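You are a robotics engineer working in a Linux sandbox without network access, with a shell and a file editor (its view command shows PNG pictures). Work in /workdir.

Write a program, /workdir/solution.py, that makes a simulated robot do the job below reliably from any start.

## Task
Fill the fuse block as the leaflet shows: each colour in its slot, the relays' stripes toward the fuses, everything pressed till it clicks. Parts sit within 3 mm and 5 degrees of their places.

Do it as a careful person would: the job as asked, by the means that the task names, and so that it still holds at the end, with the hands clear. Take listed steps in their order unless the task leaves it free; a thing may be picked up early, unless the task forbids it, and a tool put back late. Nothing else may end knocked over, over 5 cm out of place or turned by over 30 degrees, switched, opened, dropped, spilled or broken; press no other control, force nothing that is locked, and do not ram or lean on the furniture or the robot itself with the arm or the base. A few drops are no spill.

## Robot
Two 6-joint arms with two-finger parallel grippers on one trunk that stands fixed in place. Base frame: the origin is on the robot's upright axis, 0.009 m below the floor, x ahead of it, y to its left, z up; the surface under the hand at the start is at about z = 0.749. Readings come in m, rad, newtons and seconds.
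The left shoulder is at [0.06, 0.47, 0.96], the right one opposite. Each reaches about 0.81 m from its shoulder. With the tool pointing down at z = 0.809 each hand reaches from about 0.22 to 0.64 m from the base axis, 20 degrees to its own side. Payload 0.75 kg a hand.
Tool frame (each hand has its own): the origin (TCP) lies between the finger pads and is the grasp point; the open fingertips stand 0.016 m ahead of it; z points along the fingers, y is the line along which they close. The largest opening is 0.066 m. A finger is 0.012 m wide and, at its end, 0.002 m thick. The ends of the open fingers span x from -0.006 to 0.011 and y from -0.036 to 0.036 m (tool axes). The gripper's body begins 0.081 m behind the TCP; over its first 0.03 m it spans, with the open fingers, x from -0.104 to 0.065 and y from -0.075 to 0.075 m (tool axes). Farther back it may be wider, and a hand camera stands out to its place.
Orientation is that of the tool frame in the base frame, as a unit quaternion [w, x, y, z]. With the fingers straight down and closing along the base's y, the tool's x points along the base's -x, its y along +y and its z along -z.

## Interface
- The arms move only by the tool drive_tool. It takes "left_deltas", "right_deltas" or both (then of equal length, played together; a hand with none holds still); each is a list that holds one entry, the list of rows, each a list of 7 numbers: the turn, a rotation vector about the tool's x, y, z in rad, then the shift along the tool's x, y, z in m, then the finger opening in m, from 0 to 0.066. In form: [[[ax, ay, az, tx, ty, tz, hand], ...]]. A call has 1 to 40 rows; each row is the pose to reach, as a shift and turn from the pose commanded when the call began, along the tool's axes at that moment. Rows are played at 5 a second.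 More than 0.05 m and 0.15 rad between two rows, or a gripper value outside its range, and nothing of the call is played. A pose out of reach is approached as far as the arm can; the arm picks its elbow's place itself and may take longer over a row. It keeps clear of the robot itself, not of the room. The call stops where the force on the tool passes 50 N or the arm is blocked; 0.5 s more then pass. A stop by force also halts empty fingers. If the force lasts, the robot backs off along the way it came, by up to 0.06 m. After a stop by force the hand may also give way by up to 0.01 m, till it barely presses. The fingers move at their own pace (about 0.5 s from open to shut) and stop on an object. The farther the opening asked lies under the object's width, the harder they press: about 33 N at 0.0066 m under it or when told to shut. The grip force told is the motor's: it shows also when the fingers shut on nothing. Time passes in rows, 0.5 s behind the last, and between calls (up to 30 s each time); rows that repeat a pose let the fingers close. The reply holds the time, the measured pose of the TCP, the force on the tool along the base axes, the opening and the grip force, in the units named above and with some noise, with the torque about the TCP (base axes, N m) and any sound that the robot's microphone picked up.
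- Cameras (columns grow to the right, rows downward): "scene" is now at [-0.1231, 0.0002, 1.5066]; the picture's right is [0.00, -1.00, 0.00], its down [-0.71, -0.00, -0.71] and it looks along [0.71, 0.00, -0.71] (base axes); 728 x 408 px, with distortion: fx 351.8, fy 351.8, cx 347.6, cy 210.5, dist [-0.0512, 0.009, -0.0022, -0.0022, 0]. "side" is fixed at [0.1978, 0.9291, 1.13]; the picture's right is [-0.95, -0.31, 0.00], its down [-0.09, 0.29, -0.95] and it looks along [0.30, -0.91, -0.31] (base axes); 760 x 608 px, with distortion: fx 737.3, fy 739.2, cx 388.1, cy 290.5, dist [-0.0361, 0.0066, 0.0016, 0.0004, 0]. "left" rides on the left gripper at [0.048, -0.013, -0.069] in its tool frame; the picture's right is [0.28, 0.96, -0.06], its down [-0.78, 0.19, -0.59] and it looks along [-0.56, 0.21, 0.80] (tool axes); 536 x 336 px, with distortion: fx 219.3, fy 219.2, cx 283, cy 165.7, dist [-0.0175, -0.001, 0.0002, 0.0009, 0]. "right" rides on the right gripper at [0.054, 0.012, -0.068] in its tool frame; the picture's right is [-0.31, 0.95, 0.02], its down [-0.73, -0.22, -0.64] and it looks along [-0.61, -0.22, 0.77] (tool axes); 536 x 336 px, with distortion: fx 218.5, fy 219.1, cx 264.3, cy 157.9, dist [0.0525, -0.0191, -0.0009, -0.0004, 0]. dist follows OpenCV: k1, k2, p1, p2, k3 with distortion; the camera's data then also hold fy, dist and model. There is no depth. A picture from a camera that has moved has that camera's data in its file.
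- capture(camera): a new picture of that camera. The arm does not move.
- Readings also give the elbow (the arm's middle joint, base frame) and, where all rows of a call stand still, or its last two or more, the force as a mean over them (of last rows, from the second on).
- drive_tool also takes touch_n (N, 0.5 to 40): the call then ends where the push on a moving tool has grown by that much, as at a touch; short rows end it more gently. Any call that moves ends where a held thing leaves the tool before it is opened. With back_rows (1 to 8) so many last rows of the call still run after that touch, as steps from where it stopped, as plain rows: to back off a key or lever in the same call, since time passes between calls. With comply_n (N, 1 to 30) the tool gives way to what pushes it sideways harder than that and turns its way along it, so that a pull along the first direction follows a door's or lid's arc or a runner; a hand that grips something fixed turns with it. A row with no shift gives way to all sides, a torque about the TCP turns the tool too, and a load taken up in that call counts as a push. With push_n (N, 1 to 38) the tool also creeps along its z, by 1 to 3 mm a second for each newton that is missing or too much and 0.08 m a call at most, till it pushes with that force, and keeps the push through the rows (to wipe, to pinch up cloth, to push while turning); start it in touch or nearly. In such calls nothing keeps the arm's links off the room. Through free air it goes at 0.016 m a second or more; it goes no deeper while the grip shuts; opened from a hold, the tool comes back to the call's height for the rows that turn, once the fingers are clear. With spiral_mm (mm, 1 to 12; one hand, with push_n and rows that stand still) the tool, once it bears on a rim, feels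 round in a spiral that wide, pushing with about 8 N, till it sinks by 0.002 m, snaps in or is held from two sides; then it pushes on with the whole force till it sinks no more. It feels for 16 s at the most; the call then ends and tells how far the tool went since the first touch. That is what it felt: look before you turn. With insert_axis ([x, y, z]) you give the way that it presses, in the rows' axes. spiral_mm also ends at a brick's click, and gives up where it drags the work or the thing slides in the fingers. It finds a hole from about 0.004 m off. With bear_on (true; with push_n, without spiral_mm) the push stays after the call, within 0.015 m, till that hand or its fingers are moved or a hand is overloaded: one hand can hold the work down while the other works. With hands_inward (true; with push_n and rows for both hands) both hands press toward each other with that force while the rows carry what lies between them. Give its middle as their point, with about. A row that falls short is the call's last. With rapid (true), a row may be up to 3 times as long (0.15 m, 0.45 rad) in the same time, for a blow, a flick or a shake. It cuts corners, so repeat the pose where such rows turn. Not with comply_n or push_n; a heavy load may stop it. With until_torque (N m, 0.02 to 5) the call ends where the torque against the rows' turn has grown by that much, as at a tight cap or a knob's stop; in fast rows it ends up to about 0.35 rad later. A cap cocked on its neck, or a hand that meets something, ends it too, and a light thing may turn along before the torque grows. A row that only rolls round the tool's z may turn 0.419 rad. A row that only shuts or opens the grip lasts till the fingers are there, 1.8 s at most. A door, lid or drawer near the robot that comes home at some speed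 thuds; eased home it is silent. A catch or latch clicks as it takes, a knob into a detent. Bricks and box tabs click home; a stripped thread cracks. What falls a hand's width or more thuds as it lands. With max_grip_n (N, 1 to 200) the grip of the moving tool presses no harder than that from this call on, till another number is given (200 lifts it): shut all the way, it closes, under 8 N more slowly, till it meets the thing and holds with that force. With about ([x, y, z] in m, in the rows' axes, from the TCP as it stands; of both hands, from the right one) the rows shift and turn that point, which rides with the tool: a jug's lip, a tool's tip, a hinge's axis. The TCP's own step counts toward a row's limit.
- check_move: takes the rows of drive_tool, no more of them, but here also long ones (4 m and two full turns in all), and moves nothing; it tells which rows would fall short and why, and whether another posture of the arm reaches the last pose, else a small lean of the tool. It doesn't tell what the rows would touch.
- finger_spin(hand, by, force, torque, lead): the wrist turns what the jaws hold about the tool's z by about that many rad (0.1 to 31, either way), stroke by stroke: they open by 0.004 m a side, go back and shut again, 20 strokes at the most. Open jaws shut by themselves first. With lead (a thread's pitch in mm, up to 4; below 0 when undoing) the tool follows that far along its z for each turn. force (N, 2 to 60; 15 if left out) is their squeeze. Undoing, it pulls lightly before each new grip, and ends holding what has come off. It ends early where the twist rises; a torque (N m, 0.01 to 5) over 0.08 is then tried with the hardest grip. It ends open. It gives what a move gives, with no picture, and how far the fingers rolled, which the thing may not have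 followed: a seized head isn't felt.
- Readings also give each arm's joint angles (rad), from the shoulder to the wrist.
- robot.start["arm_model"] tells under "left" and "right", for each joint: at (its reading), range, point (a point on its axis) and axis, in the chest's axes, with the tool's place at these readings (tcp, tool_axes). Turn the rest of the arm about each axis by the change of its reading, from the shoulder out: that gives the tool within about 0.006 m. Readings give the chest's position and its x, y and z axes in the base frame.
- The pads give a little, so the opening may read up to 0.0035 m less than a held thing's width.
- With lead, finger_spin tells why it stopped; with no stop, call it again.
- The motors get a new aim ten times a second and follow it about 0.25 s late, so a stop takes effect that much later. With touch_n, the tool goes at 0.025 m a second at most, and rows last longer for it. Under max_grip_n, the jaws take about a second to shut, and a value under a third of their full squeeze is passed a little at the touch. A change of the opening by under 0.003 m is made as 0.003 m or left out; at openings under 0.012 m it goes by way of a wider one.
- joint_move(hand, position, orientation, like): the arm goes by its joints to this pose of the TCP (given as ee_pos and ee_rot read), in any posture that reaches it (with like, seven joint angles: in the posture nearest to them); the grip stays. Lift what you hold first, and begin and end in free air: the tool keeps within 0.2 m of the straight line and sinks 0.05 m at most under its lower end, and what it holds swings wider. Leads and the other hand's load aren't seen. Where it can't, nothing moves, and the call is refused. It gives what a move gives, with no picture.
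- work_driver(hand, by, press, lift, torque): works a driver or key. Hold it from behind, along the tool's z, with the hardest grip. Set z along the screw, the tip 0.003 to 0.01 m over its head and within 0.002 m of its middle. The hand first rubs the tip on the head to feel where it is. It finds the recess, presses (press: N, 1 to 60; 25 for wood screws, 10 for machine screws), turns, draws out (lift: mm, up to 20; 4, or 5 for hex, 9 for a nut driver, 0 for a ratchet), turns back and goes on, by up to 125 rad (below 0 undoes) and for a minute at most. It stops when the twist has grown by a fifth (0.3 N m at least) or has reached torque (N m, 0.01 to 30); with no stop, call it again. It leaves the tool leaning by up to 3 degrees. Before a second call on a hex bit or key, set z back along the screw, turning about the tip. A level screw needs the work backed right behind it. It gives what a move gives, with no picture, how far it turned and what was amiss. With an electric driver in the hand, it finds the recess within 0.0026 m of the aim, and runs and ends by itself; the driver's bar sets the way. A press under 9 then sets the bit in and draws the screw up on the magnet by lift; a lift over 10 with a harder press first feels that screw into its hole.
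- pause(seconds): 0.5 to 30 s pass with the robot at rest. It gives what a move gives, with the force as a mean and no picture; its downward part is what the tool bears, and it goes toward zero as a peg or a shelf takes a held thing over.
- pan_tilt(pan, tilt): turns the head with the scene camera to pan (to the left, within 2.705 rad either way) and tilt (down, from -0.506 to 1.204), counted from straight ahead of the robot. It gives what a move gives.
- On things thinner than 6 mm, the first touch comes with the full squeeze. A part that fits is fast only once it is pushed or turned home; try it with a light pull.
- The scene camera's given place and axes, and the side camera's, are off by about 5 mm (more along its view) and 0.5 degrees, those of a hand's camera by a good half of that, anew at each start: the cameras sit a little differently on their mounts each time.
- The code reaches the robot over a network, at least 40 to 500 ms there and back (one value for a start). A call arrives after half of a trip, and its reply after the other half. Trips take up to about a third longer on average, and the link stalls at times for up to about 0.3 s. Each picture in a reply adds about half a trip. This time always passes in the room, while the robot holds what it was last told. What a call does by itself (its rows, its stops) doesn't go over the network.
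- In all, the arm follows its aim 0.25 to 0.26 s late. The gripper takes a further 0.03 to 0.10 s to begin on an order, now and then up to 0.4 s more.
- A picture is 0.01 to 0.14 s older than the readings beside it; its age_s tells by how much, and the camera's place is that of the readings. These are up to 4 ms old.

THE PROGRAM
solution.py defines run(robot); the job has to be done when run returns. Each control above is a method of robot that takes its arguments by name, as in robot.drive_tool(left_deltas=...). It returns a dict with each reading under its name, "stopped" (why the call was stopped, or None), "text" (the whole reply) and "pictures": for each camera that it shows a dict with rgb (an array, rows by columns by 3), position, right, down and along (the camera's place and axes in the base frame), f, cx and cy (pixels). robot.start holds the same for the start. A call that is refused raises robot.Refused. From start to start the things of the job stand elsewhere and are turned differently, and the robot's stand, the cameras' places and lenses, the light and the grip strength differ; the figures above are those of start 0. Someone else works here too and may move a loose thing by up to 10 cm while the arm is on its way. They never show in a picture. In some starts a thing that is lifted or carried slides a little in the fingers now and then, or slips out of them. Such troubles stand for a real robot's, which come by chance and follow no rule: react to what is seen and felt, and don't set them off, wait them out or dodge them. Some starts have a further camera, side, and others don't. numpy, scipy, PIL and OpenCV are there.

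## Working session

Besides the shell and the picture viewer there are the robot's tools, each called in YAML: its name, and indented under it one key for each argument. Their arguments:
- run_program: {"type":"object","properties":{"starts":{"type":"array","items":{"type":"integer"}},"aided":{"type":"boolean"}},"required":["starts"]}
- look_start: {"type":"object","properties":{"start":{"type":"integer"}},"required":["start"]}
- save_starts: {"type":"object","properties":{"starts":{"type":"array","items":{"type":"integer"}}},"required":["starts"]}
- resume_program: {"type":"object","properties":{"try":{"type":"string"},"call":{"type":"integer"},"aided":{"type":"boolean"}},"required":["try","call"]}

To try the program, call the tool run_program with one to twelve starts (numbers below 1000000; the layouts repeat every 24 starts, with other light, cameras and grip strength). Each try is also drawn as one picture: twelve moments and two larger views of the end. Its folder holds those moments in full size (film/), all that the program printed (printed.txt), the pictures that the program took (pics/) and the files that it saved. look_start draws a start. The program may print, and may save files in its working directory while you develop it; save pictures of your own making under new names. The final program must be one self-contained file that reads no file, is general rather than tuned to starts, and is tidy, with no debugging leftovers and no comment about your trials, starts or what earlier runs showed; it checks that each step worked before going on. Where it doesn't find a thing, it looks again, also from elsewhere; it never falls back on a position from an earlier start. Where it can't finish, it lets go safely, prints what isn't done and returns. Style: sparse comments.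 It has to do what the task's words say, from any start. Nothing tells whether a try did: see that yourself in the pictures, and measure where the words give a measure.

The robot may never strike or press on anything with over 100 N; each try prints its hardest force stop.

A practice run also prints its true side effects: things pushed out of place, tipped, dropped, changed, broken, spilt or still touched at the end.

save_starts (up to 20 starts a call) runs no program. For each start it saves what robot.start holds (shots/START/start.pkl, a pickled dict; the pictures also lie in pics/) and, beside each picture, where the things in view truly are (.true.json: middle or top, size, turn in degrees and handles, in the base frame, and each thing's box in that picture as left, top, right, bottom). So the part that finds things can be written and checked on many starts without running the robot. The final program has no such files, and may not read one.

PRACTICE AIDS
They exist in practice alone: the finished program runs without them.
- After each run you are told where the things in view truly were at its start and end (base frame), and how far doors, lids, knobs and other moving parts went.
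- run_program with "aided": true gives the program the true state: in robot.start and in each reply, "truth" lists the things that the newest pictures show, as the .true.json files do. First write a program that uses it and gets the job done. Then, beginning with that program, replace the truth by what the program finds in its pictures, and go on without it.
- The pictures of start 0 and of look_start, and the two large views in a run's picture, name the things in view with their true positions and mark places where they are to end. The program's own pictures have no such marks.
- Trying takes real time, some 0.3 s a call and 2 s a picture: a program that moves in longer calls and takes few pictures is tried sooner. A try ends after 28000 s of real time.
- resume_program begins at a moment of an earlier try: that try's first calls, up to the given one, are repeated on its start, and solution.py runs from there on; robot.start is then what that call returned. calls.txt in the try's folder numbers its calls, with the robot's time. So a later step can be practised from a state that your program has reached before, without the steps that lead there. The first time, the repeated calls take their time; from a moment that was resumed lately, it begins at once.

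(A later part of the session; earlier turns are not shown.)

```bash
cd /workdir && cat src/20_arm.py
```

```text
# ---------------------------------------------------------------- the arms

UPPER_ARM, FOREARM, HAND = np.hypot(0.3, 0.05955), 0.3, 0.1997
ELBOW_BEND = np.arctan2(0.05955, 0.3)
TOOL_AXES = np.array([[0, 0, 1.], [0, 1, 0], [-1, 0, 0]])
JOINTS = [0, 1, 3, 4, 5, 6]
TICK = 2 * np.pi / 4096
OPEN, REACH = 0.066, 0.815
# Spread of an arm's unknown errors: joint zeros, camera mount, base, elbow axis, wrist axis.
ARM_SPREAD = np.r_[[0.014] * 3, [0.04] * 3, [0.003] * 3, [0.005] * 3,
                   [0.0025] * 3, [0.003] * 2, [0.002] * 4]
STIFFNESS = np.array([150, 215, 236, 65, 70, 30])
PAD_MIDDLE = np.array([0, 0, 0.011])
SAG = np.array([0, 2.0, 2.0, 8, 7, 0]) * 1e-3
STICK = np.array([5, 4.9, 5.5, 4.5, 3.8, 5.5]) * 1e-3
STICK_PER_LOAD = np.array([0, 0.9, 0.9, 0, 0, 0]) * 1e-3
# A finger's sections: z, least and most x, inner and outer y.
FINGER = np.array([(16, -5, 6, 0, 1), (-23, -17, 19, 3, 21), (-45, -26, 27, 4, 28), (-81, -24, 24, 5, 28)]) * MM


def finger_points(depths, across=2):
    sections = np.array([np.interp(depths, FINGER[::-1, 0], column) for column in FINGER[::-1].T]).T
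    return np.concatenate([grid(np.linspace(a, b, across), (c, d), [z]) for z, a, b, c, d in sections])


FINGER_BALLS = np.r_[np.insert(finger_points(np.arange(16, -9, -4) * MM, 3), 3, 0, 1),
                     np.insert(finger_points(np.array([-15, -23, -33, -45, -60]) * MM, 4), 3, 0.002, 1)]
HAND_BALLS = np.r_[grid((-17, 8), np.linspace(-66, 66, 9), [-91], [15]), grid([-101], (-18, 0, 18), [-97], [5]),
                   grid([-109], (-18, 18), [-117], [5]), grid((-85, -50, -12), [0], [-118], [25]),
                   [(30, 0, -88, 12), (0, 0, -160, 40)]] * MM + [0, 0, 0, 0.004]


class Trouble(Exception):
    """A step did not work."""


class Arm:
    """Kinematics and motion; makes up for the joints' sag and friction."""

    def __init__(self, robot, name):
        self.robot, self.name = robot, name
        self.side = -1 if name == "left" else 1
        model = robot.start["arm_model"][name]
        self.shoulder = np.array(model["point"][1]) + robot.start["chest position"]
        self.low, self.high = np.array(model["range"])[JOINTS].T
        self.error = np.zeros(len(ARM_SPREAD))
        self.way, self.trim = np.zeros(6), np.zeros(6)
        self.grip, self.parked, self.hold = OPEN, False, None
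        self.clicked, self.popped_at = False, None
        self.read(robot.start)
        self.aim, self.in_step = self.q, False
        self.mount = inv(self.nominal(self.q)) @ View(robot.start["pictures"][name]).given

    def chain(self, q, error=np.zeros(len(ARM_SPREAD))):
        """The joints' points and axes, and the tool's pose."""
        s, o, q = self.side, self.shoulder + error[12:15], np.moveaxis(q + error[:6], -1, 0)
        base = rot([*error[15:17], 0]) @ rot_z(s * q[0])
        elbow = o + (base @ rot_y(q[1] + ELBOW_BEND))[..., 2] * UPPER_ARM * (1 + error[19])
        fore = base @ rot_y(q[1] + q[2] - np.pi / 2) @ rot_z(error[17])
        wrist = elbow + fore[..., 0] * FOREARM * (1 + error[20])
        rolled = fore @ rot_x(s * q[3]) @ rot_z(error[18])
        hand = rolled @ rot_y(q[4]) @ rot_x(s * q[5])
        axes = s * UP, base[..., 1], base[..., 1], s * fore[..., 0], rolled[..., 1], s * hand[..., 0]
        return (o, o, elbow, wrist, wrist, wrist), axes, pose(hand @ TOOL_AXES, wrist + hand[..., 0] * HAND)

    def nominal(self, q):
        return self.chain(q)[2]

    def tool(self, q=None, error=None):
        return self.chain(self.q if q is None else q, self.error if error is None else error)[2]

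    def eye(self, error=None):
        """The camera's pose in the tool frame."""
        return self.mount @ nudge((self.error if error is None else error)[6:12])

    def rates(self, q, point=None):
        """Speed of a point on the tool, and the tool's spin, for each joint."""
        points, axes, tool = map(np.array, self.chain(q))
        return np.r_[np.cross(axes, (tool[:3, 3] if point is None else point) - points).T, axes.T]

    def load(self, q):
        """Gravity's torque on the joints."""
        p, axes, tool = map(np.array, self.chain(q))
        torque = np.zeros(6)
        for mass, centre, n in ((1.156, p[1] + 0.68 * (p[2] - p[1]), 2), (1.42, p[2] + 0.6 * (p[3] - p[2]), 3),
                                (0.8, p[3] + 0.095 * tool[:3, 2] - 0.019 * tool[:3, 0], 6)):
            lever = centre - p[:n]
            torque[:n] += 9.81 * mass * (lever[:, 0] * axes[:n, 1] - lever[:, 1] * axes[:n, 0])
        return torque

    def joints(self, T):
        """The joint readings that go with a reading of the tool's pose."""
        w = T[..., :3, 3] - T[..., :3, 2] * HAND - self.shoulder
        a, b = UPPER_ARM, FOREARM
        d = np.clip(norm(w), 0.05, a + b - 1e-6)
        q1 = np.arctan2(norm(w[..., :2]), w[..., 2]) - np.arccos((a * a + d * d - b * b) / (2 * a * d)) - ELBOW_BEND
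        q2 = np.pi - np.arccos((a * a + b * b - d * d) / (2 * a * b)) + ELBOW_BEND
        M = rot_y(np.pi / 2 - q1 - q2) @ rot_z(-heading(w)) @ T[..., :3, :3] @ TOOL_AXES.T
        return np.stack([self.side * heading(w), q1, q2, self.side * np.arctan2(M[..., 1, 0], -M[..., 2, 0]),
                         np.arccos(np.clip(M[..., 0, 0], -1, 1)), self.side * np.arctan2(M[..., 0, 1], M[..., 0, 2])], -1)

    def slack(self, q):
        """How far a posture is from the joints' ends, a straight elbow and a straight wrist (rad)."""
        ends = np.minimum(q - self.low, self.high - q).min(-1)
        return np.minimum(ends, np.minimum((q[..., 2] - ELBOW_BEND - 0.1) / 4, (q[..., 4] - 0.1) / 2))

    def solve(self, T, rounds=2):
        """The joint readings at which the tool truly is at T; they have no slack if it can't get there."""
        aim = shifted(T, -self.error[12:15])
        for _ in range(rounds):
            aim = aim @ inv(self.tool(self.joints(aim) - self.error[:6])) @ T
        return self.joints(aim) - self.error[:6]

    def lean_to_reach(self, T):
        """Poses turned about the pads just so far that the wrist comes within reach, and by how much."""
        point = apply(T, PAD_MIDDLE)
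        back, home = T[:, :3, 3] - T[:, :3, 2] * HAND - point, self.shoulder + self.error[12:15] - point
        axis, angle = unit(np.cross(back, home)), np.zeros(len(T))
        for _ in range(5):
            wrist = back * np.cos(angle)[:, None] + np.cross(axis, back) * np.sin(angle)[:, None]
            bend = np.clip(np.arccos(unit(wrist - home)[:, 2]) - ELBOW_BEND - self.high[1] - self.error[1] + 0.025, 0.14, 1)
            reach = UPPER_ARM * np.cos(bend) + np.sqrt(FOREARM ** 2 - (UPPER_ARM * np.sin(bend)) ** 2)
            allowed = (norm(back) ** 2 + norm(home) ** 2 - reach ** 2) / (2 * norm(back) * norm(home))
            angle = np.maximum(0, np.arccos((unit(back) * unit(home)).sum(1)) - np.arccos(np.clip(allowed, -1, 1)))
        R = Rotation.from_rotvec(axis * angle[:, None]).as_matrix() @ T[:, :3, :3]
        return pose(R, point - R @ PAD_MIDDLE), angle

    def strength(self, q):
        """How hard it can push down before the shoulder's command meets the joint's end (N)."""
        return np.maximum(self.high[1] - q[..., 1], 0) * STIFFNESS[1] / norm((self.nominal(q)[..., :3, 3] - self.shoulder)[..., :2])

    def body(self, q, opening, held=()):
        """Balls that make up the hand, what it holds and the forearm: centres and radii."""
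        points, _, tool = self.chain(q, self.error)
        lens = [[*apply(self.eye(), [0, 0, -0.008]), 0.02]]
        balls = np.r_[FINGER_BALLS, FINGER_BALLS * [1, -1, 1, 1], HAND_BALLS, lens, np.pad(np.reshape(held, (-1, 3)), ((0, 0), (0, 1)))]
        sides = np.pad(np.repeat([0.5, -0.5], len(FINGER_BALLS)), (0, len(balls) - 2 * len(FINGER_BALLS)))
        hand = apply(tool, balls[:, :3]) + np.multiply.outer(opening, sides)[..., None] * tool[..., None, :3, 1]
        fore = points[3][..., None, :] + (points[2] - points[3])[..., None, :] * np.linspace(0, 0.75, 6)[:, None]
        return np.concatenate([hand, fore], -2), np.r_[balls[:, 3], [0.04] * 6]

    def read(self, reply):
        n = self.name
        q = np.array(reply[n + "_joint angles"])[JOINTS]
        J = self.rates(q)[:3]
        miss = reply[n + "_ee_pos"] - self.nominal(q)[:3, 3]
        self.q = q + J.T @ np.linalg.solve(J @ J.T + 0.05 * np.eye(3), miss)
        self.width = reply[n + "_gripper_width"]
        self.listen(reply)

    def listen(self, reply):
        """Notes a latch that takes, and where the hand is when one lets go."""
        self.clicked |= bool(re.search(r"heard:.*(snap|click)", reply["text"]))
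        if re.search(r"heard:.*pop", reply["text"]):
            self.popped_at = self.body(self.q, self.width)

    def command(self, q, way=0):
        """What to ask of the motors so that joints moving this way come to rest at q."""
        load = self.load(q)
        return q + self.trim - SAG * load + way * (STICK + STICK_PER_LOAD * abs(load))

    def restart(self, q):
        """A joint move, after which the commanded posture is known exactly."""
        q = np.clip(self.command(q), self.low + 0.002, self.high - 0.002)
        T = self.nominal(q)
        x, y, z, w = Rotation.from_matrix(T[:3, :3]).as_quat().tolist()
        try:
            self.read(self.robot.joint_move(hand=self.name, position=T[:3, 3].tolist(), orientation=[w, x, y, z],
                                            like=np.insert(q, 2, 0).tolist()))
        except self.robot.Refused:
            return
        self.aim, self.way, self.in_step = q, np.zeros(6), True

    def send(self, aims, **options):
        """Plays commanded postures; returns the reply."""
        aims = np.clip(aims, self.low + 0.002, self.high - 0.002)
        for i in range(0, len(aims), 40):
            start = self.nominal(self.aim)
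            poses = [self.nominal(q) for q in aims[i:i + 40]]
            steps = np.array([gap(a, b) for a, b in zip([start] + poses, poses)])
            if norm(steps[:, :3]).max() > 0.048 or norm(steps[:, 3:]).max() > 0.14:
                options["rapid"] = True
            rows = [np.roll(gap(start, T), 3).tolist() + [float(self.grip)] for T in poses]
            self.reply = self.robot.drive_tool(**{self.name + "_deltas": [rows]}, **options)
            self.read(self.reply)
            self.aim = aims[i:i + 40][-1]
            self.in_step &= "out of reach" not in self.reply["text"]
            if self.reply["stopped"] or "now the measured" in self.reply["text"]:
                for arm in (self, self.partner):
                    arm.aim, arm.in_step = arm.q, False
                break
        return self.reply

    def follow(self, path, push=0.0, **options):
        """Plays postures to be reached, with a downward push on top (N)."""
        aims, q = [], self.q
        for target in path:
            moved = abs(target - q) > 0.55 * TICK
            self.way = np.where(moved, np.sign(target - q), self.way * 0.6)
            q = np.where(moved, target, q)
            aims.append(self.command(target, self.way) - min(push, self.strength(target)) * self.rates(target)[2] / STIFFNESS)
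        return self.send(aims, **options)

    def posture(self, T):
        """The joint readings for a pose, leaning it into reach."""
        q = self.solve(self.lean_to_reach(T.reshape(-1, 4, 4))[0].reshape(T.shape))
        if self.slack(q).min() < 0:
            raise Trouble("out of reach")
        return q

    def line(self, T, step=0.012, **options):
        """Moves the tool straight to T."""
        start = self.tool()
        x = gap(start, T)
        n = int(np.ceil(max(norm(x[:3]), norm(x[3:]) * 0.15) / step * 1.5)) + 1
        path = self.posture(np.array([start @ nudge(x * np.sin(np.pi / 2 * (i + 1) / n)) for i in range(n)]))
        if abs(path[-1] - self.q).max() > 2:
            raise Trouble("the wrist would have to flip")
        return self.follow(path, **options)

    def settle(self, T, tolerance, tries, step=0.012, leeway=0.002):
        """Moves to T and takes out what the joints fall short by; the height may stay off by the leeway."""
        T = self.tool(self.posture(T))
        for _ in range(tries):
            self.line(T, step)
            miss = T[:3, 3] - self.tool()[:3, 3]
            note("    settle", mm(miss))
            miss[2] *= abs(miss[2]) > leeway
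            if norm(miss) < tolerance:
                break
            T = shifted(self.tool(), miss * [1, 1, 0.7])
            self.trim = self.trim + 0.3 * np.linalg.pinv(self.rates(self.q)[:3], 0.05) @ np.clip(miss, -0.003, 0.003)

    def bear_down(self, forces):
        """Pushes harder and harder, until something clicks or the arm can do no more."""
        for force in forces:
            if self.clicked or self.follow([self.q] * 2, force)["stopped"]:
                break
            note("  press", force, mm(self.hold.height() if self.hold else self.tool()[2, 3]), self.reply[self.name + "_contact_force"], round(self.strength(self.q)), self.clicked)
            if force > self.strength(self.q) + 5:
                break

    def rise(self, by):
        self.line(shifted(self.tool(), UP * by))

    def relax(self):
        """Takes the push off."""
        self.way = np.zeros(6)
        self.follow([self.q])

    def swing(self, postures, pace=1.0):
        """Moves by the joints through these postures."""
        knots, self.trim = np.array([self.q] + list(postures)), np.zeros(6)
        cost = [max(abs(b - a).max() / 0.3, norm(self.rates(a)[3:] @ (b - a)) / 0.3, norm(self.rates(b)[3:] @ (b - a)) / 0.3,
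                    norm(self.rates(a)[:3] @ (b - a)) / 0.07, norm(self.rates(b)[:3] @ (b - a)) / 0.07, 1e-6) / pace
                for a, b in zip(knots, knots[1:])]
        at = np.r_[0, np.cumsum(cost)]
        n = int(np.ceil(at[-1] + 2))
        speed = np.minimum(1, np.minimum(np.arange(1, n + 1) / 2, (np.arange(n, 0, -1) - 0.7) / 2.5))
        times = np.cumsum(speed) / speed.sum() * at[-1]
        reply = self.follow(np.array([np.interp(times, at, k) for k in knots.T]).T)
        if reply["stopped"]:
            raise Trouble(reply["stopped"])
        if not self.in_step or abs(self.q - knots[-1]).max() > 0.15:
            self.restart(knots[-1])

    def jaws(self, opening, **options):
        self.grip = opening
        return self.send([self.aim], **options)


def tool_turn(direction, tilt, camera_on_top=True):
    """Fingers leaning from straight down toward a direction."""
    flip = np.diag([1., -1, -1]) if camera_on_top else np.diag([-1., 1, -1])
    return rot_z(direction) @ rot_y(-tilt) @ flip
```

```bash
cd /workdir && cat src/40_rig.py
```

```text
# ---------------------------------------------------------------- the robot in its room

LEAFLET = Shape([slab(210, 148.5, (-2, 0)), slab((73, 196), (-115, -57), (0.4, 0.5))], 0.012)
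LEAFLET_PANEL = LEAFLET.solids[1].mean(0)
LEAFLET_SLOPE, LEAFLET_HEIGHT = 60 * DEG, 0.136
EASEL = Shape([slab(212, 152, (-12, 2)), slab(150, 150, (-120, 0))], 0.1)
PANELS = {(-135, 36): 1, (0, 36): 0.5, (135, 36): 0.5, (-135, -92): 0.5, (0, -84): 1, (135, -86): 1}
SUPPORT_GIVE, STANDING = 0.0025, [0.01, 0.01, 0.001, 1e-4, 1e-4, 0.1]
TOOL_TURNS = np.concatenate([tool_turn(*(grid(np.arange(0, 360, 15), np.arange(0, 81, 10)) * DEG).T, on_top)
                             for on_top in (True, False)])


def unmoved(A, B):
    return norm(A[:2, 3] - B[:2, 3]) < 0.012 and abs(A[:3, 0] @ B[:3, 0]) > np.cos(4 * DEG)


class Rig:
    """The arms, the cameras and what stands around them, with one filter over all their errors."""

    def __init__(self, robot):
        self.robot = robot
        self.arms = [Arm(robot, "left"), Arm(robot, "right")]
        self.arms[1].partner, self.arms[0].partner = self.arms
        n = len(ARM_SPREAD)
        # The block's place and turn, then the errors of the scene camera and of each arm.
        self.state = np.zeros(10 + 2 * n)
        self.share = {arm: slice(10 + i * n, 10 + (i + 1) * n) for i, arm in enumerate(self.arms)}
        for arm in self.arms:
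            arm.error = self.state[self.share[arm]]
        self.forget()

    def forget(self):
        self.state[:], self.state[2] = 0, 0.74 + BLOCK_HEIGHT
        self.doubt = np.diag(np.r_[0, 0, 0.015, 0, [0.005, 0.005, 0.01] + [0.01] * 3, ARM_SPREAD, ARM_SPREAD] ** 2)
        self.leaflet, self.trays, self.parts, self.seated = None, [], [], {}
        self.greys = collections.defaultdict(list)

    @property
    def table(self):
        return self.state[2] - BLOCK_HEIGHT

    def block(self, state=None):
        state = self.state if state is None else state
        return pose(rot_z(state[3]), state[:3])

    def camera(self, view, state=None):
        state = self.state if state is None else state
        if view.arm is None:
            return view.given @ nudge(state[4:10])
        error = state[self.share[view.arm]]
        return view.arm.tool(view.q, error) @ view.arm.eye(error)

    def snap(self, arm=None):
        name = arm.name if arm else "scene"
        reply = self.robot.capture(camera=name)
        view = View(reply["pictures"][name])
        if arm:
            arm.listen(reply)
            arm.q = arm.joints(view.given @ inv(arm.mount))
        view.arm, view.q = arm, arm and arm.q
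        view.T, view.grey = self.camera(view), np.median(self.greys[arm] or [view.grey], 0)
        if arm:
            for side, i in itertools.product((1, -1), range(len(FINGER) - 1)):
                view.cover(view.hidden, (finger_points(FINGER[i:i + 2, 0]) + [0, arm.width / 2, 0]) * [1, side, 1], arm.eye())
            view.hidden = cv2.dilate(view.hidden, np.ones((5, 5), np.uint8))
        return view

    def learn(self, misses, noise, gate=np.inf):
        """A Kalman step on misses(state), which should be zero; False if they are too unlikely."""
        state = self.state.copy()
        for _ in range(2):
            r, H = jacobian(lambda x: misses(state + x), len(state))
            r = r + H @ (self.state - state)
            spread = H @ self.doubt @ H.T + noise
            gain = np.linalg.solve(spread, H @ self.doubt).T
            state = self.state - gain @ r
        self.surprise = r @ np.linalg.solve(spread, r)
        if self.surprise > gate:
            return False
        self.state[:] = state
        self.doubt -= gain @ H @ self.doubt
        self.doubt = (self.doubt + self.doubt.T) / 2
        return True

    def unsettle_block(self, by):
        self.doubt[[0, 1, 3], [0, 1, 3]] += np.array([by, by, 6 * by]) ** 2

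    def see_block(self, view, held=(), guesses=()):
        """Measures the block's print in a view, where it is thought to be or at the guesses; returns the patches found."""
        seated = [apply(T, kind.shape.solids[0]) for kind, T in self.seated.values()]
        blocks, reaches = [self.block()] * 2 + list(guesses), [(5, 3)] + [(20, 5, 3) if view.arm else (4, 3)] * (1 + len(guesses))
        bodies = [seated + [apply(inv(block), body) for body in held] for block in blocks]
        tracks = [track_block(view, inv(block) @ view.T, *rest) for block, *rest in zip(blocks, bodies, reaches)]
        (T, noise, count), block = max(zip(tracks, blocks), key=lambda track: track[0][2])
        self.unsettle_block(0.0002)
        if count:
            count *= self.learn_block(view, T, noise, block if count >= 7 and (len(guesses) or held) else None)
        elif not len(guesses):
            points, pixels, _ = match_print(view, inv(block) @ view.T, bodies[0], 5)
            if len(points) > 1:
                count = len(points) * self.learn(
                    lambda state: (view.project(apply(self.block(state), points), self.camera(view, state)) - pixels).ravel(),
                    0.4 * np.eye(pixels.size), 3 * pixels.size)
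        view.T = self.camera(view)
        if count > (12 if view.arm else 6) and not self.seated and not held:
            pixels = view.project(apply(self.block(), BARE_TOP))
            self.greys[view.arm].append(np.median(sample(view.rgb, pixels)[view.shows(pixels)], 0))
        return count

    def learn_block(self, view, T, noise, elsewhere):
        """Takes in a camera's pose in the block's frame; the block may have moved only if a new place is given."""
        def misses(state):
            return gap(self.block(state) @ T, self.camera(view, state))

        noise = noise + np.diag([0.0003] * 3 + [0.0015] * 3) ** 2
        if self.learn(misses, noise, 35):
            return True
        if elsewhere is None:
            return False
        before = self.state.copy(), self.doubt.copy()
        self.state[[0, 1, 3]] = *elsewhere[:2, 3], heading(elsewhere[:3, 0])
        self.unsettle_block(0.03)
        if self.learn(misses, noise, 60):
            return True
        self.state[:], self.doubt = before
        return False

    def scan_block(self, view):
        """Like see_block, for a block that may be some centimetres off, or the other way round while it is empty."""
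        around = pose(HALF_TURNS[:1 if self.trays else 2, None], grid((-0.03, 0, 0.03), (-0.03, 0, 0.03), [0]))
        return self.see_block(view, guesses=self.block() @ around.reshape(-1, 4, 4))

    def search_block(self, view, centre, reach, turns):
        """Finds the block in an overview by its outline and its dull top."""
        tiles = grid(*[np.arange(-reach, reach + MM, 0.06)] * 2, turns)
        poses = pose(rot_z(tiles[:, 2]), np.insert(tiles[:, :2] + centre, 2, self.state[2], 1))
        shifts = grid(np.arange(-30, 30, 5), np.arange(-30, 30, 5), [0]) * MM
        scores = np.concatenate([rate(BLOCK, [view], chunk, shifts) for chunk in np.array_split(poses, len(poses) // 50)])
        fits = []
        for T in shifted(poses, shifts[scores.argmax(1)])[np.argsort(-scores.max(1))[:30]]:
            T, share = refine(BLOCK, [view], T, STANDING)
            _, a, b = sample(view.lab, view.project(apply(T, grid(range(-135, 136, 10), range(-60, 61, 10), [0]) * MM))).T
            free = in_sight(apply(T, SEATS) * 2 - view.T[:3, 3], view.T[:3, 3], LEAFLET.boxes(self.leaflet)).mean()
            fits.append((share * free * ramp(np.mean(np.hypot(a, b) < 12), -0.5, 1) + 0.06 * unmoved(T, self.block()), T))
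        share, T = max(fits, key=lambda fit: fit[0])
        note("outline", round(share, 2), mm(gap(self.block(), T)))
        if share > 0.3 and not unmoved(T, self.block()):
            self.state[[0, 1, 3]] = *T[:2, 3], heading(T[:3, 0])
            self.unsettle_block(0.02)
        return share > 0.3

    def search_leaflet(self, view):
        """Finds the leaflet by its six panels, then by its outline."""
        points = grid(np.arange(-204, 205, 12), np.arange(-140, 141, 14), [0]) * MM
        pattern = -sum(shade * (abs(points[:, :2] / MM - centre) < [57, 29]).all(1) for centre, shade in PANELS.items())
        pattern = unit(pattern - pattern.mean())
        light = cv2.GaussianBlur(view.lab[..., 0], (0, 0), 2)
        tries = grid(np.arange(0.55, 0.95, 0.025), np.arange(-0.45, 0.46, 0.025), np.arange(-140, -39, 10) * DEG)
        for size in (1, 0.4, 0):
            poses = pose(rot_z(tries[:, 2]) @ rot_x(LEAFLET_SLOPE), np.insert(tries[:, :2], 2, self.table + LEAFLET_HEIGHT, 1))
            seen = sample(light, view.project(apply(poses, points)))
            score = unit(seen - seen.mean(1, keepdims=True)) @ pattern
            tries = tries[score.argmax()] + grid(*[range(-3, 4)] * 3) * [0.008, 0.008, 0.05] * size
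        note("leaflet", score.max())
        if score.max() > 0.55:
            self.leaflet = refine(LEAFLET, [view], poses[score.argmax()], [0.02, 0.02, 0.004, 0.01, 0.02, 0.1])[0]
        return self.leaflet is not None

    def fit_standing(self, shape, T, views, turns):
        """Fits a big thing that stands on the table near T to the views that show most of it."""
        points = apply(T, shape.points)
        views = sorted(views, key=lambda view: -np.mean(view.shows(view.project(points)) & (view.depth(points) > 0.03)))[:4]
        poses = pose(rot_z(turns * DEG) @ T[:3, :3], T[:3, 3])
        shifts = grid(np.arange(-30, 31, 3), np.arange(-30, 31, 3), [0]) * MM
        i, j = divmod(np.concatenate([rate(shape, views, U[None], shifts) for U in poses]).argmax(), len(shifts))
        return refine(shape, views, shifted(poses[i], shifts[j]), STANDING, boxes=BLOCK.boxes(self.block()))

    def fit_leaflet(self, views):
        T = pose(rot_z(heading(self.leaflet[:3, 0])) @ rot_x(LEAFLET_SLOPE), [*self.leaflet[:2, 3], self.table + LEAFLET_HEIGHT])
        self.leaflet, share = self.fit_standing(LEAFLET, T, views, np.arange(-8, 9))
        note("leaflet", round(share, 2), mm(gap(T, self.leaflet)))

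    def fixtures(self, give=0.0):
        """Boxes round everything but the loose parts."""
        boxes = [(pose(p=[0, 0, 0.78]), np.array([0.2, 0.62, 0.06])), (pose(p=[1.04, 0, 0.9]), np.array([0.2, 1, 0.15]))]
        boxes += BLOCK.boxes(self.block())
        for shape, T in self.trays:
            boxes += shape.boxes(shifted(T, -UP * give))[:1] + shape.boxes(T)[1:]
        for kind, T in self.seated.values():
            boxes += kind.shape.boxes(self.block() @ T)[:1]
        boxes.append((self.block() @ pose(p=SEATS[-1]), np.array([0.003, 0.003, STUD_HEIGHT])))
        if self.leaflet is not None:
            boxes += EASEL.boxes(self.leaflet)
        return boxes

    def obstacles(self, but=None):
        return self.fixtures(SUPPORT_GIVE) + [b for part in self.parts if part is not but for b in part.kind.shape.boxes(part.T)]

    def clearance(self, balls, boxes, floor=None, enough=0.03):
        """The least distance of each set of balls from the boxes and the table."""
        centres, radii = balls
        shape = centres.shape[:-2]
        centres = centres.reshape((-1,) + centres.shape[-2:]).astype(np.float32)
        room = np.minimum((centres[..., 2] - radii).min(-1) - (self.table if floor is None else floor), enough)
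        low, high = ([centres[..., i] + side * np.float32(radii + enough) for i in range(3)] for side in (-1, 1))
        for T, half in boxes:
            span = abs(T[:3, :3]) @ half
            near = np.ones(centres.shape[:2], bool)
            for i in range(3):
                near &= (low[i] < float(T[i, 3] + span[i])) & (high[i] > float(T[i, 3] - span[i]))
            row, ball = np.nonzero(near)
            out = abs((centres[row, ball] - T[:3, 3]) @ T[:3, :3]) - half
            np.minimum.at(room, row, norm(np.maximum(out, 0)) + np.minimum(out.max(-1), 0) - radii[ball])
        return room.reshape(shape)

    def go(self, arm, q):
        """Swings an arm to a posture, as high over things as it takes."""
        boxes, ways = self.obstacles(), []
        held = apply(arm.hold.T, arm.hold.kind.shape.corners) if arm.hold else ()
        lifts = np.array([(0, 0, 0), (0, -0.12, 0.03), (0, -0.25, 0.1), (0, -0.45, 0.22), (0, -0.75, 0.45), (0, -1.1, 0.7)])
        for a, b in sorted(itertools.product(np.pad(lifts, ((0, 0), (0, 3))), repeat=2), key=lambda ab: -ab[0][1] - ab[1][1]):
            knots = np.array([arm.q, arm.q + a, q + b, q])
            path = np.concatenate([np.linspace(u, v, n) for u, v, n in zip(knots, knots[1:], (6, 40, 6))])
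            balls = arm.body(path, max(arm.width, arm.grip), held)
            room = self.clearance(balls, boxes, self.table + 0.035)
            start, end = (room[i] + 0.15 * norm(balls[0] - balls[0][i]).max(-1) - 0.004 for i in (0, -1))
            ways.append(((room - np.minimum(0.025, np.minimum(start, end))).min(), knots))
            if ways[-1][0] >= 0:
                break
        if max(way[0] for way in ways) < -0.005:
            note("    tight way", mm(max(way[0] for way in ways)))
        arm.swing(max(ways, key=lambda way: way[0])[1][1:], 0.7 if arm.hold else 1)

    def use(self, arm):
        """Parks every arm but this one."""
        for other in self.arms:
            if other is not arm and not other.parked:
                self.go(other, np.array([-0.35, -0.35, 1.85, 0, 1.3, other.q[5]]))
            other.parked = other is not arm

    def viewpoints(self, arm, target, distance, raised=0.15):
        """Postures whose camera sees a point, a little above the picture's middle, and the directions it is seen from."""
        eye = arm.eye()
        T = pose(TOOL_TURNS, target - TOOL_TURNS @ apply(eye, unit(np.array([0, -raised, 1])) * distance))
        q, places = arm.solve(T), apply(T, eye[:3, 3])
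        good = (arm.slack(q) > 0.06) & in_sight(target + UP * 0.004, places, self.fixtures())
        good[good] = self.clearance(arm.body(q[good], OPEN), self.obstacles(), self.table + (0.01 if self.trays else 0.04)) > 0.012
        bent = good & (q[:, 2] > 0.65 + 3 * abs(arm.error[4]))  # a stretched arm's readings are the least true
        good = bent if bent.sum() >= 20 else good
        return q[good], unit(places[good] - target)

    def look(self, arm, q):
        self.use(arm)
        if not arm.hold:
            arm.grip = OPEN
        self.go(arm, q)
        return self.snap(arm)

    def look_at(self, arm, target, distance, side=UP):
        """A view of a point from about this side, or None."""
        q, sight = self.viewpoints(arm, target, distance, 0.4)
        return self.look(arm, q[np.argmin(norm(sight - unit(side)) + 0.15 * abs(q - arm.q).max(1))]) if len(q) else None

    def nearest_arm(self, point):
        return min(self.arms, key=lambda arm: norm(point - arm.shoulder))

    def overview(self, pan=0.0):
        self.use(None)
        self.robot.pan_tilt(pan=pan, tilt=0.9)
        self.robot.pause(seconds=0.5)
        return self.snap()

    def locate_block(self):
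        for pan in (0, 0.3, -0.3):
            view = self.overview(pan + np.random.uniform(-0.04, 0.04))
            if (self.search_leaflet(view) and self.search_block(view, AREA.mean(0), 0.24, np.arange(0, 180, 3) * DEG)
                    and self.see_block(view, guesses=self.block() @ pose(HALF_TURNS[1:]))):
                return
        raise Trouble("the block or the leaflet was not found")

    def calibrate(self, arm):
        """Learns an arm's errors from the block's print, seen in postures that differ widely."""
        done, good = [], 0
        for distance in (0.2, 0.17, 0.15, 0.17, 0.14, 0.19) * 2:
            q, sight = self.viewpoints(arm, self.state[:3] - [0, 0.04 * arm.side, 0], distance, 0.3)
            if len(q) and good < 6:
                variety = norm((q[:, None] - done)[..., 3:] * [1, 1.5, 0.35]).min(1) if done else sight[:, 2]
                done.append(q[np.argmax(variety - 0.15 * abs(q - arm.q).max(1) - 10 * np.maximum(0, 0.75 - sight[:, 2]))])
                view = self.look(arm, done[-1])
                count = good > 1 and self.see_block(view) or self.scan_block(view)
                good += count > 5
                note("calibrate", arm.name, count, round(self.surprise, 1))
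        if good < 3:
            raise Trouble(f"the {arm.name} hand's camera does not find the block")

    def relocate_block(self, arm):
        """Finds the block again, from above it and if need be from the head."""
        for distance in (0.2, 0.23, 0.18):
            view = self.look_at(arm, self.state[:3], distance)
            if view and self.scan_block(view):
                return
            self.search_block(self.overview(), self.state[:2], 0.12, self.state[3] + np.arange(-36, 37, 3) * DEG)
        raise Trouble("the block was lost from sight")
```

```bash
cd /workdir && cat ed.py t11.py sm.py odd.sh nt.sh
```

```text
def sub(f,a,b,n=1):
    import glob
    f=glob.glob(f'/workdir/src/{f}_*.py')[0] if isinstance(f,int) else f
    s=open(f).read(); assert a in s,(f,a); open(f,'w').write(s.replace(a,b,n))
def cut(f,a,b,new):
    import glob
    f=glob.glob(f'/workdir/src/{f}_*.py')[0] if isinstance(f,int) else f
    s=open(f).read(); i=s.index(a); j=s.index(b,i+1) if b else len(s); open(f,'w').write(s[:i]+new+s[j:])
exec(open('lib.py').read())
COL=[5,6,5,5,6,6, 4,3,1,2,0,3, 2,0,2,4,1,0]; WANT=list(zip(SOCKETS,COL))
def one(s):
    D,rig=prep2(s); rig.parts=[p for p in load(f'cache/parts{s}.pkl') if p.worth>.58 and p.T[0,3]<.8]; t0=time.time(); out=[]; tot=0
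    for p in rig.parts: p.failed=[]
    order=[5]+list(range(5))+list(range(6,18))
    for n,seat in enumerate(order):
        kind,c=WANT[seat]; R=[Route(rig,o,order[n:order.index(o)]) for o in order[n:] if WANT[o]==WANT[seat]]; r=R[0]
        ps=sorted([p for p in rig.parts if p.kind is kind],key=lambda p:p.colour!=c)
        if ps:
            ps=[p for p in ps if p.colour==ps[0].colour]; R=R[:len(ps)]
            p=ps[linear_sum_assignment(np.minimum([[x.start(p).cost for p in ps] for x in R],60))[1][0]]; t=r.start(p)
            rig.parts.remove(p); fin=min(f.min() for f in r.finish.values()); tot+=min(t.cost,60)
            if t.cost>11 or fin>2.5 or t.askew:
                keep=rig.parts; rig.parts=[]; c1=Route(rig,seat).start(p).cost; rig.parts=keep
                keep=rig.seated; rig.seated={}; c2=Route(rig,seat).start(p).cost; rig.seated=keep
                e=effort(rig,t.arm,(p.T@t.grip)[None],np.array([t.width]),rig.obstacles(),.4,PICK_GAPS)[0][0]
                out.append(f"{t.cost:.1f}"+'z'*(not t.firm)+'A'*t.askew+f'[{seat} e{e:.1f} alone{c1:.1f} empty{c2:.1f} {p.T[:2,3].round(2)} {p.T[2,2]:.1f}]')
        rig.seated[seat]=kind,r.homes[0]
    print(s,round(time.time()-t0),round(tot),*out)
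pmap(one,eval(sys.argv[1]) if sys.argv[1:] else sorted(RUNS))
import sys,glob,re
# one line for each step
def steps(d):
    try: t=open(d+'/notes.txt').read()
    except: return []
    return re.split(r'(?m)^(?=\d+ [\d.]+ ====)',t)[1:]
def line(b):
    o=[]; L=b.strip().split('\n'); h=L[0].split(); o.append(f'{h[0]} s{h[4]} {h[6][:3]}-{h[5]}'); press=None
    for l in L[1:]:
        w=l.split()[2:]; r=' '.join(w)
        if not w: continue
        if w[0]!='press' and w[0]!='#' and press: o.append(press); press=None
        if w[0]=='inspect':
            f=re.findall(r' f(\d+)',r); o.append(f"I{w[1][0]}{w[2]}:{w[5][w[5].find('('):] if w[3].split('(')[0]==w[5].split('(')[0] else w[3]+'>'+w[5]}f{f[0] if f else ''}")
        elif w[0]=='plan' and min(float(x) for x in w[1:-2])>60: o.append('inf')
        elif w[0]=='take': o.append(f'T{w[1]}/{w[3]}/{w[4]}'+(f'/L{w[6]}' if w[6]!='0' else '')+('y' if w[-2]=='8.9' else 'z' if float(w[-2])>33 else ''))
        elif w[0]=='hover' and float(w[1])<.55: o.append('hov'+w[1])
        elif w[0]=='held' and float(w[1])<.5: o.append('held'+w[1]+w[-1])
        elif w[0]=='height': o.append('h%.0f'%float(w[1]))
        elif w[0]=='press': press=f'P{w[1]}@{w[2]}'
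        elif w[0]=='block' and w[1]=='0': o.append('b0')
        elif w[0]=='SEATED': o.append('OK')
        elif w[0] in('down','stock','stripes'): o.append(w[0])
        elif w[0].isupper() or w[0]=='tight': o.append(r[:60])
        elif w[0]=='#' and 'snap' not in r and not r.endswith(" N']"): o.append(r[:130])
    return ' '.join(o)
if __name__=='__main__':
  for a in sys.argv[1:]:
    r,_,ss=a.partition('/')
    for d in [f'runs/{int(r):03d}_start{s}' for s in ss.split(',')] if ss else sorted(glob.glob(f'runs/{int(r):03d}_*')):
        S=steps(d); print('##',d,S and S[-1].split('\n')[0])
        for b in S: print(line(b))
#!/bin/bash
cd /workdir; python3 sm.py "$@" | grep -vE "^[0-9]+ s[0-9]+ [a-z-]+ I[lr][34]:\([^)]*\)f[0-9]+ T[0-9./L]+[yz]? (hov0.[45][0-9]* )?((h-[0-9] )+P[0-9]+@[-0-9.]+ OK|down)$" | cut -c1-400
#!/bin/bash
# nt.sh run start from to
awk -v a=$3 -v b=$4 '$1>=a && $1<=b' /workdir/runs/$(printf %03d $1)_start$2/notes.txt | grep -v "N'\]$" | cut -c1-260
```

```bash
cd /workdir && cat src/55_parts.py
```

```text
# ---------------------------------------------------------------- the loose parts

COLOURS = "red", "orange", "yellow", "green", "blue", "black", "white"
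RED, ORANGE, YELLOW, GREEN, BLUE, BLACK, WHITE, EDGY = range(8)
PART_HUES = np.array([4, 30, 55, 132, 218])
HUES = np.array([(-2, 17), (27, 11), (54, 15), (132, 32), (218, 24)])


def tints(hue):
    """How well hues match each of the bright colours."""
    return ramp(HUES[:, 1] - abs((hue[..., None] - HUES[:, 0] + 180) % 360 - 180), -3, 3).astype(np.float32)


def find_paints(rig, view):
    """Maps of where each colour, or else corners, show that the table, the trays and the block don't account for."""
    table, plate, rail, plain, gaudy = range(5)
    labels = np.zeros(view.size, np.uint8)
    bodies = [(apply(T, solid), rail if i else plate) for shape, T in rig.trays for i, solid in enumerate(shape.solids)]
    bodies += [(apply(rig.block(), BLOCK.solids[1]), rail), (apply(rig.block(), BLOCK.solids[0]), plain)]
    sheet = apply(rig.leaflet, LEAFLET.points)
    bodies += [(apply(rig.block(), SEATS[-1] + drum(12, (0, 3))), gaudy), (np.r_[sheet, np.minimum(sheet, [9, 9, rig.table])], gaudy),
               (grid((0.1, 0.19), np.linspace(-0.62, 0.62, 30), (rig.table, rig.table + 0.06)), gaudy)]
    bodies += [(apply(rig.block() @ T, kind.shape.solids[0]), gaudy) for kind, T in rig.seated.values()]
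    for points, label in bodies:
        view.cover(labels, points, value=label)
    may_be = [cv2.dilate(np.uint8(labels == label), np.ones((5, 5))) for label in range(5)]

    hue, saturation, value = cv2.split(view.hsv)
    small, bare = view.hsv[2::4, 2::4], ((labels == table) & (view.hidden == 0) & (abs(hue - 45) < 35) & (value > 0.5))[2::4, 2::4]
    weight = bare + np.float32(1e-4)
    for _ in range(3):
        wood = cv2.GaussianBlur(small * weight[..., None], (0, 0), 10) / cv2.GaussianBlur(weight, (0, 0), 10)[..., None]
        weight = (bare / (1 + norm((small - wood) / [10, 0.08, 0.4]) ** 4) + 1e-4).astype(np.float32)
    wood_hue, wood_saturation, wood_value = cv2.split(cv2.resize(wood, view.size[::-1]))
    shade = 0.3 * np.clip(1 - value / wood_value, 0, 0.5)
    richer = ramp(saturation - wood_saturation - shade + 0.02 * np.clip(abs(hue - wood_hue) - 8, 0, 40), 0.07, 0.2)
    paler = ramp(saturation / (wood_saturation + 0.01), 0.7, 0.45)

    paints = np.zeros(view.size + (8,), np.float32)
    paints[..., :5] = tints(hue) * (ramp(saturation * np.minimum(1, 2.5 * value), 0.15, 0.35) * np.where(may_be[table], richer, 1))[..., None]
    paints[..., BLUE] *= np.where(may_be[plate], ramp(saturation, 0.5, 0.62), 1)
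    neutral = ramp(saturation, 0.27, 0.17) * np.where(may_be[table], paler, 1) * (1 - may_be[rail])
    neutral *= 1 - may_be[plate] * tints(hue)[..., BLUE] * ramp(saturation, 0.08, 0.16)
    paints[..., BLACK] = np.maximum(ramp(value, 0.42, 0.28) * ramp(saturation * value, 0.2, 0.12), neutral * ramp(value, 1.1, 0.8))
    paints[..., WHITE] = neutral * ramp(value, 0.6, 0.9)
    paints[..., BLACK:] *= 1 - may_be[plain][..., None]
    paints[..., :BLACK] *= 1 - (may_be[plain] * ramp(saturation * value, 0.4, 0.25))[..., None]
    corners = sum(cv2.cornerMinEigenVal(layer, 7) for layer in cv2.split(view.lab))
    corners *= cv2.erode(np.uint8((labels == table) & (view.hidden == 0)), np.ones((15, 15)))
    paints[..., EDGY] = 0.5 * cv2.morphologyEx(ramp(corners, 2.5, 8), cv2.MORPH_CLOSE, np.ones((21, 21)))
    view.paints = np.uint8(255 * paints * (1 - (may_be[gaudy] | view.hidden))[..., None])
    del view.lab, view.hsv


def spot_paints(rig, views):
    """Places where the views agree on a part-sized patch of one colour: strength, colour, point."""
    step, heights = 0.004, rig.table + np.array([5, 14, 24, 34, 58]) * MM
    votes = []
    for z in heights:
        total, weights = 0, 5
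        points = ground_points(z, step)
        for view in views:
            pixels = view.project(points)
            weight = view.shows(pixels) * (view.depth(points) > 0.02) / np.clip(norm(points - view.T[:3, 3]), 0.15, 0.35) ** 2
            weight *= in_sight(points, view.T[:3, 3], BLOCK.boxes(rig.block())[:1] + LEAFLET.boxes(rig.leaflet)[:1])
            total, weights = total + sample(view.paints, pixels) * weight[..., None], weights + weight[..., None]
        share = (total / weights / 255).astype(np.float32)
        votes.append(cv2.GaussianBlur(share, (0, 0), 0.006 / step) - cv2.GaussianBlur(share, (0, 0), 0.03 / step))
    votes = np.array(votes)
    peaks = np.argwhere((votes == ndimage.maximum_filter(votes, (7, 9, 9, 1))) & (votes > 0.15))
    return sorted(((votes[k, v, u, c], c, np.r_[AREA[0] + step * np.array([u, v]), heights[k]]) for k, v, u, c in peaks),
                  key=lambda spot: -spot[0])


def pale_places(rig):
    """Points over the trays and the block, against which black and white parts hardly show."""
    trays = [apply(T, grid(range(-75, 76, 25), range(-75, 76, 25), [30]) * MM) for shape, T in rig.trays if shape is TRAYS[1]]
    return np.concatenate(trays + [apply(rig.block(), grid(range(-125, 126, 25), range(-50, 51, 25), [15]) * MM)])


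class Kind:
    """A sort of part. Its frame lies in the middle of its body, z away from the blades."""

    def __init__(self, name, body, blades, alike, same, colours, round_=False):
        self.name, self.colours, self.round = name, colours, round_
        self.body, self.shape = Shape([body], 0.006 - 0.002 * round_), Shape([body] + blades, 0.0022)
        self.half = body.max(0)
        self.travel = -self.shape.corners[:, 2].min() - self.half[2] if blades else STUD_HEIGHT
        self.alike, self.same = pose(alike), pose(same)
        self.core = grid(*[(-0.62, 0, 0.62) if round_ else (-0.8, -0.3, 0.3, 0.8)] * 3) * self.half

    def lean(self, T):
        """How far it is from lying or standing level."""
        up = T[2, :3]
        return np.arccos(min(1, max(*abs(up), norm(up[:2]) * self.round)))

    def agree(self, A, B):
        return np.trace((inv(B) @ A @ self.same)[:, :3, :3], 0, 1, 2).max() > 2.91

    def turns(self):
        """All the ways that the body can lie, coarsely; the square ones come first."""
        angles = grid(np.arange(0, 91, 15), np.arange(0, 180, 180 if self.round else 15), np.arange(0, 360, 10))
        tilt, roll, yaw = angles[np.argsort((angles[:, :2] % 90 > 0).sum(1), kind="stable")].T * DEG
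        turns = rot_z(yaw) @ rot_x(tilt) @ rot_z(roll)
        keys = (turns * [0, 0, 1] if self.round else turns).reshape(-1, 9)
        new, kept = np.ones(len(turns), bool), []
        while new.any():
            kept.append(turns[new.argmax()])
            new &= (keys @ (kept[-1] @ self.alike[:, :3, :3]).reshape(-1, 9).T).max(1) < (0.99 if self.round else 2.975)
        return np.array(kept)


def blade(x, y, along_x, width, z):
    a, b = (width / 2, 0.4) if along_x else (0.4, width / 2)
    return slab((x - a, x + a), (y - b, y + b), z)


HALF_TURNS = rot_z(np.array([0, np.pi]))
ROLLS = np.concatenate([rot_x(flip) @ rot_z(np.arange(0, 180, 15) * DEG) for flip in (0, np.pi)])
FUSE = Kind("fuse", slab(14.6, 4.45, 10.8), [blade(x, 0, True, 8, (-23.5, -10.8)) for x in (-8, 8)],
            np.array([np.eye(3), rot_x(np.pi)]), HALF_TURNS, (RED, ORANGE, YELLOW, GREEN, BLUE))
RELAY = Kind("relay", slab(13.8, 13.8, 12.4),
             [blade(x, y, y > 5, 6.3, (-24.5, -12.5)) for x, y in ((0, 8.7), (-8.3, 1), (8.3, 1), (0, -7.9))]
             + [slab(11, (-12.4, -8.5), (12.72, 12.75))],
             Rotation.create_group("O").as_matrix(), np.eye(3)[None], (BLACK, WHITE))
CAN = Kind("can", drum(15, (-15.5, 15.5)), [blade(x, 0, False, 6.3, (-27.5, -15.5)) for x in (-5.9, 5.9)],
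           ROLLS, HALF_TURNS, (WHITE,), True)
CAP = Kind("cap", drum(11, (-10, 10)), [], np.eye(3)[None], rot_z(np.arange(0, 360, 15) * DEG), (RED,), True)
KINDS = FUSE, RELAY, CAN, CAP
LEVEL, LOOSE = [0.004] * 3 + [0.004, 0.004, 0.2], [0.004] * 3 + [0.2] * 3
SURE = 0.75
STRIPE = grid(np.linspace(-9, 9, 7), [-10.5], [12.5]) * MM


class Part:
    """A loose part as fitted to some views: its pose, its colour and how well they bear it out."""

    def __init__(self, kind, T, share, views, boxes):
        self.kind, self.T, self.share = kind, T, share
        self.failed, self.checked, self.plain = [], False, True
        top = np.where(abs(T[2, :3]) == abs(T[2, :3]).max(), np.sign(T[2, :3]) * kind.half, kind.core)
        patches, tops = (self.patches(points, views, boxes) for points in (kind.core, top))
        if kind in (FUSE, CAP):
            tones = np.array([np.median(np.c_[(h + 80) % 360 - 80, s][s >= np.median(s)], 0) for h, s, _ in tops])
            hue, saturation = tones[tones[:, 0].argsort()].T
            weight = ramp(saturation, 0.35, 0.65) + 0.05 * saturation + 1e-6
            weight *= abs(hue - hue[np.searchsorted(weight.cumsum(), weight.sum() / 2)]) < 15
            self.hue = np.average(hue + np.clip(hue, 0, 50) * (saturation - 0.7) / 2, weights=weight)
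            misses = abs(self.hue - PART_HUES)
            self.colour = min(kind.colours, key=lambda colour: misses[colour])
            self.plain = np.diff(np.sort(misses))[0] > 10 and weight.sum() > 0.9
            fills = [np.mean(np.maximum(tints(h)[:, self.colour] * ramp(s, 0.3, 0.65), 0.5 * ramp(s, 0.6, 0.7))) for h, s, _ in patches]
            self.fill = max(ramp(max(fills), 0.1, 0.4), ramp(share, 0.6, 0.8) * (self.colour in (ORANGE, YELLOW)))
        else:
            _, saturation, value = np.concatenate(patches, 1)
            shade = (np.percentile(value, 25) + np.percentile(np.concatenate(tops, 1)[2], 25)) / 2
            self.colour = BLACK if kind is RELAY and shade < 0.95 else WHITE
            self.plain = kind is CAN or abs(shade - 0.95) > 0.15
            self.value = np.array([shade] * 3)  # dev
            self.fill = ramp(np.mean(ramp(saturation * np.minimum(value, 1), 0.3, 0.15)), 0.3, 0.7)
        self.stripe = self.stripe_evidence(views, boxes) if kind is RELAY else 0
        self.score = share + 0.15 * self.stripe + 0.1 * (kind is CAN) * ramp(share, 0.55, 0.7)
        self.worth = self.score - 0.5 * (1 - self.fill)

    def patches(self, points, views, boxes):
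        """Hue, saturation and brightness at these points, for each view that shows them."""
        points = apply(self.T, points)
        seen = [(view, view.project(points[in_sight(points, view.T[:3, 3], boxes)])) for view in views]
        patches = [sample(view.hsv, pixels, None, cv2.INTER_NEAREST)[view.shows(pixels)] for view, pixels in seen if len(pixels)]
        return [patch.T for patch in patches if len(patch) > 5] or [np.array([[270], [0.35], [1]])]

    def explains(self, point, colour):
        """Whether a patch of colour at a point may be this part's body, blades or shadow."""
        foreign = colour in (RED, GREEN, BLUE) and colour != self.colour
        return not foreign and norm(apply(self.T, self.kind.shape.points) - point).min() < 0.014

    def overlaps(self, other):
        points = apply(inv(self.T) @ other.T, other.kind.core)
        low, high = self.kind.shape.corners.min(0), self.kind.half
        return ((points > low) & (points < high)).all(1).mean() > 0.15

    def stripe_evidence(self, views, boxes):
        """From -1, where the views show no stripe at its place, to 1, where they do."""
        total, weights = 0, 0.5
        for view in views:
            points = apply(self.T, np.r_[STRIPE, STRIPE * [1, -1, 1]])
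            pixels = view.project(points)
            weight = ramp(unit(view.T[:3, 3] - points[3]) @ self.T[:3, 2], 0.15, 0.5)
            weight *= np.mean(view.shows(pixels) & in_sight(points, view.T[:3, 3], boxes)) ** 2
            on, off = (sample(view.lab, pixels) @ [0, 1, 0.3]).reshape(2, -1)
            total += weight * (2 * ramp(np.percentile(on, 25) - np.percentile(off, 75), 1.5, 10) - 1)
            weights += weight
        return total / weights


def fit_part(rig, kind, views, point, colour=None, reach=0.016, known=None):
    """The likeliest part of a kind near a point, or None."""
    boxes = rig.fixtures()
    shifts = grid(*[np.arange(-reach, reach + MM, 0.002)] * 3)[::2]
    ball = (point + shifts)[:, None], np.array([kind.half.min()])
    room = rig.clearance(ball, boxes)
    shifts = shifts[(room > -0.006) & (room < 0.014)]
    if not len(shifts):
        return None
    appeal = -norm(shifts) * 5
    for view in views * (colour is not None):
        paint = cv2.GaussianBlur(view.paints[..., colour], (0, 0), 0.006 * view.f[0] / max(view.depth(point), 0.05))
        appeal += sample(paint, view.project(point + shifts)) / 255 / len(views)
    square, starts = abs(kind.turns[:, 2]).max(1) > 0.999, []
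    for turns in (kind.turns[square], kind.turns[~square]):
        poses, near = pose(turns, point), shifts[np.argsort(-appeal)[:90000 // len(turns)]]
        scores = np.concatenate([rate(kind.body, views, chunk, near) for chunk in np.array_split(poses, 8)])
        starts.append(shifted(poses, near[scores.argmax(1)])[np.argsort(-scores.max(1))])

    def sunk(T):
        points = apply(T, kind.body.points)
        return 0.2 * ramp(rig.clearance((points, np.zeros(len(points))), boxes), -0.004, -0.008)

    parts, guesses = [], [] if known is None else [known]
    for spread, starts in ((LEVEL, [*starts[0][:6], *(T for T in guesses if kind.lean(T) < 3 * DEG)]),
                           (LOOSE, [*starts[0][:2], *starts[1][:4], *guesses])):
        bodies = sorted((refine(kind.body, views, T, spread, boxes=boxes) for T in starts), key=lambda body: sunk(body[0]) - body[1])
        tries = np.concatenate([T @ kind.alike for T, _ in bodies[:3 if kind is FUSE else 1]])
        for T in tries[apply(tries, kind.shape.corners)[..., 2].min(1) > rig.table - 0.009] if bodies[0][1] > 0.33 else ():
            T, share = refine(kind.shape, views, T, spread, boxes=boxes, reaches=(3, 2, 2))
            if spread is LOOSE:
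                points = apply(T, kind.shape.points)
                propped = rig.clearance((points, np.zeros(len(points))), boxes, 0) < 0.006
                share -= 0.1 - 0.085 * propped * ramp(kind.lean(T), 4 * DEG, 8 * DEG)
            parts.append(Part(kind, T, share - sunk(T), views, boxes))
            parts[-1].score += 0.03 * (known is not None and kind.agree(T, known))
    if not parts:
        return None
    best = max(parts, key=lambda part: part.score)
    rivals = [part.score for part in parts if not kind.agree(part.T, best.T)]
    best.margin = best.score - max(rivals, default=0)
    return best


def views_of(rig, views, point, count):
    """A few of the views that show a point well, from sides that differ, cut down to its surroundings."""
    ring = point + grid((-0.016, 0, 0.016), (-0.016, 0, 0.016), [0.004])
    boxes = rig.fixtures()
    places = np.array([view.T[:3, 3] for view in views])
    worth = np.array([np.mean(view.shows(view.project(ring)) & (view.depth(ring) > 0.03)) for view in views]) ** 3
    worth *= in_sight(ring, places[:, None], boxes).mean(1) * [view.f[0] for view in views] / norm(places - point)
    chosen = []
    while len(chosen) < count and worth.max() > 100:
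        i = worth.argmax()
        chosen.append(views[i].around(point))
        worth *= ramp(norm(unit(places - point) - unit(places[i] - point)), 0.01, 0.4) ** 0.5
    return chosen


def find_parts(rig, views, spots, wanted):
    """The known parts and those that the views bear out at these spots, none overlapping a better one."""
    parts, tried = list(rig.parts), []
    for strength, colour, point in spots:
        for kind in KINDS:
            sure = [part for part in parts if part.worth > SURE]
            if (colour not in (*kind.colours, EDGY) or sum(part.kind is kind for part in sure) >= wanted[kind]
                    or any(part.explains(point, colour) for part in sure)
                    or any(other is kind and norm(place - point) < 0.008 for other, place in tried)):
                continue
            tried.append((kind, point))
            shown = views_of(rig, views, point, 4)
            new = fit_part(rig, kind, shown, point, colour if strength and colour != EDGY else None) if len(shown) > 1 else None
            if new and new.worth > (0.68 if new.T[2, 3] > rig.state[2] else 0.5):
                rivals = [part for part in parts if part.overlaps(new) or new.overlaps(part)]
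                if all(new.worth > part.worth for part in rivals):
                    parts = [part for part in parts if part not in rivals] + [new]
    return sorted(parts, key=lambda part: -part.worth)
```

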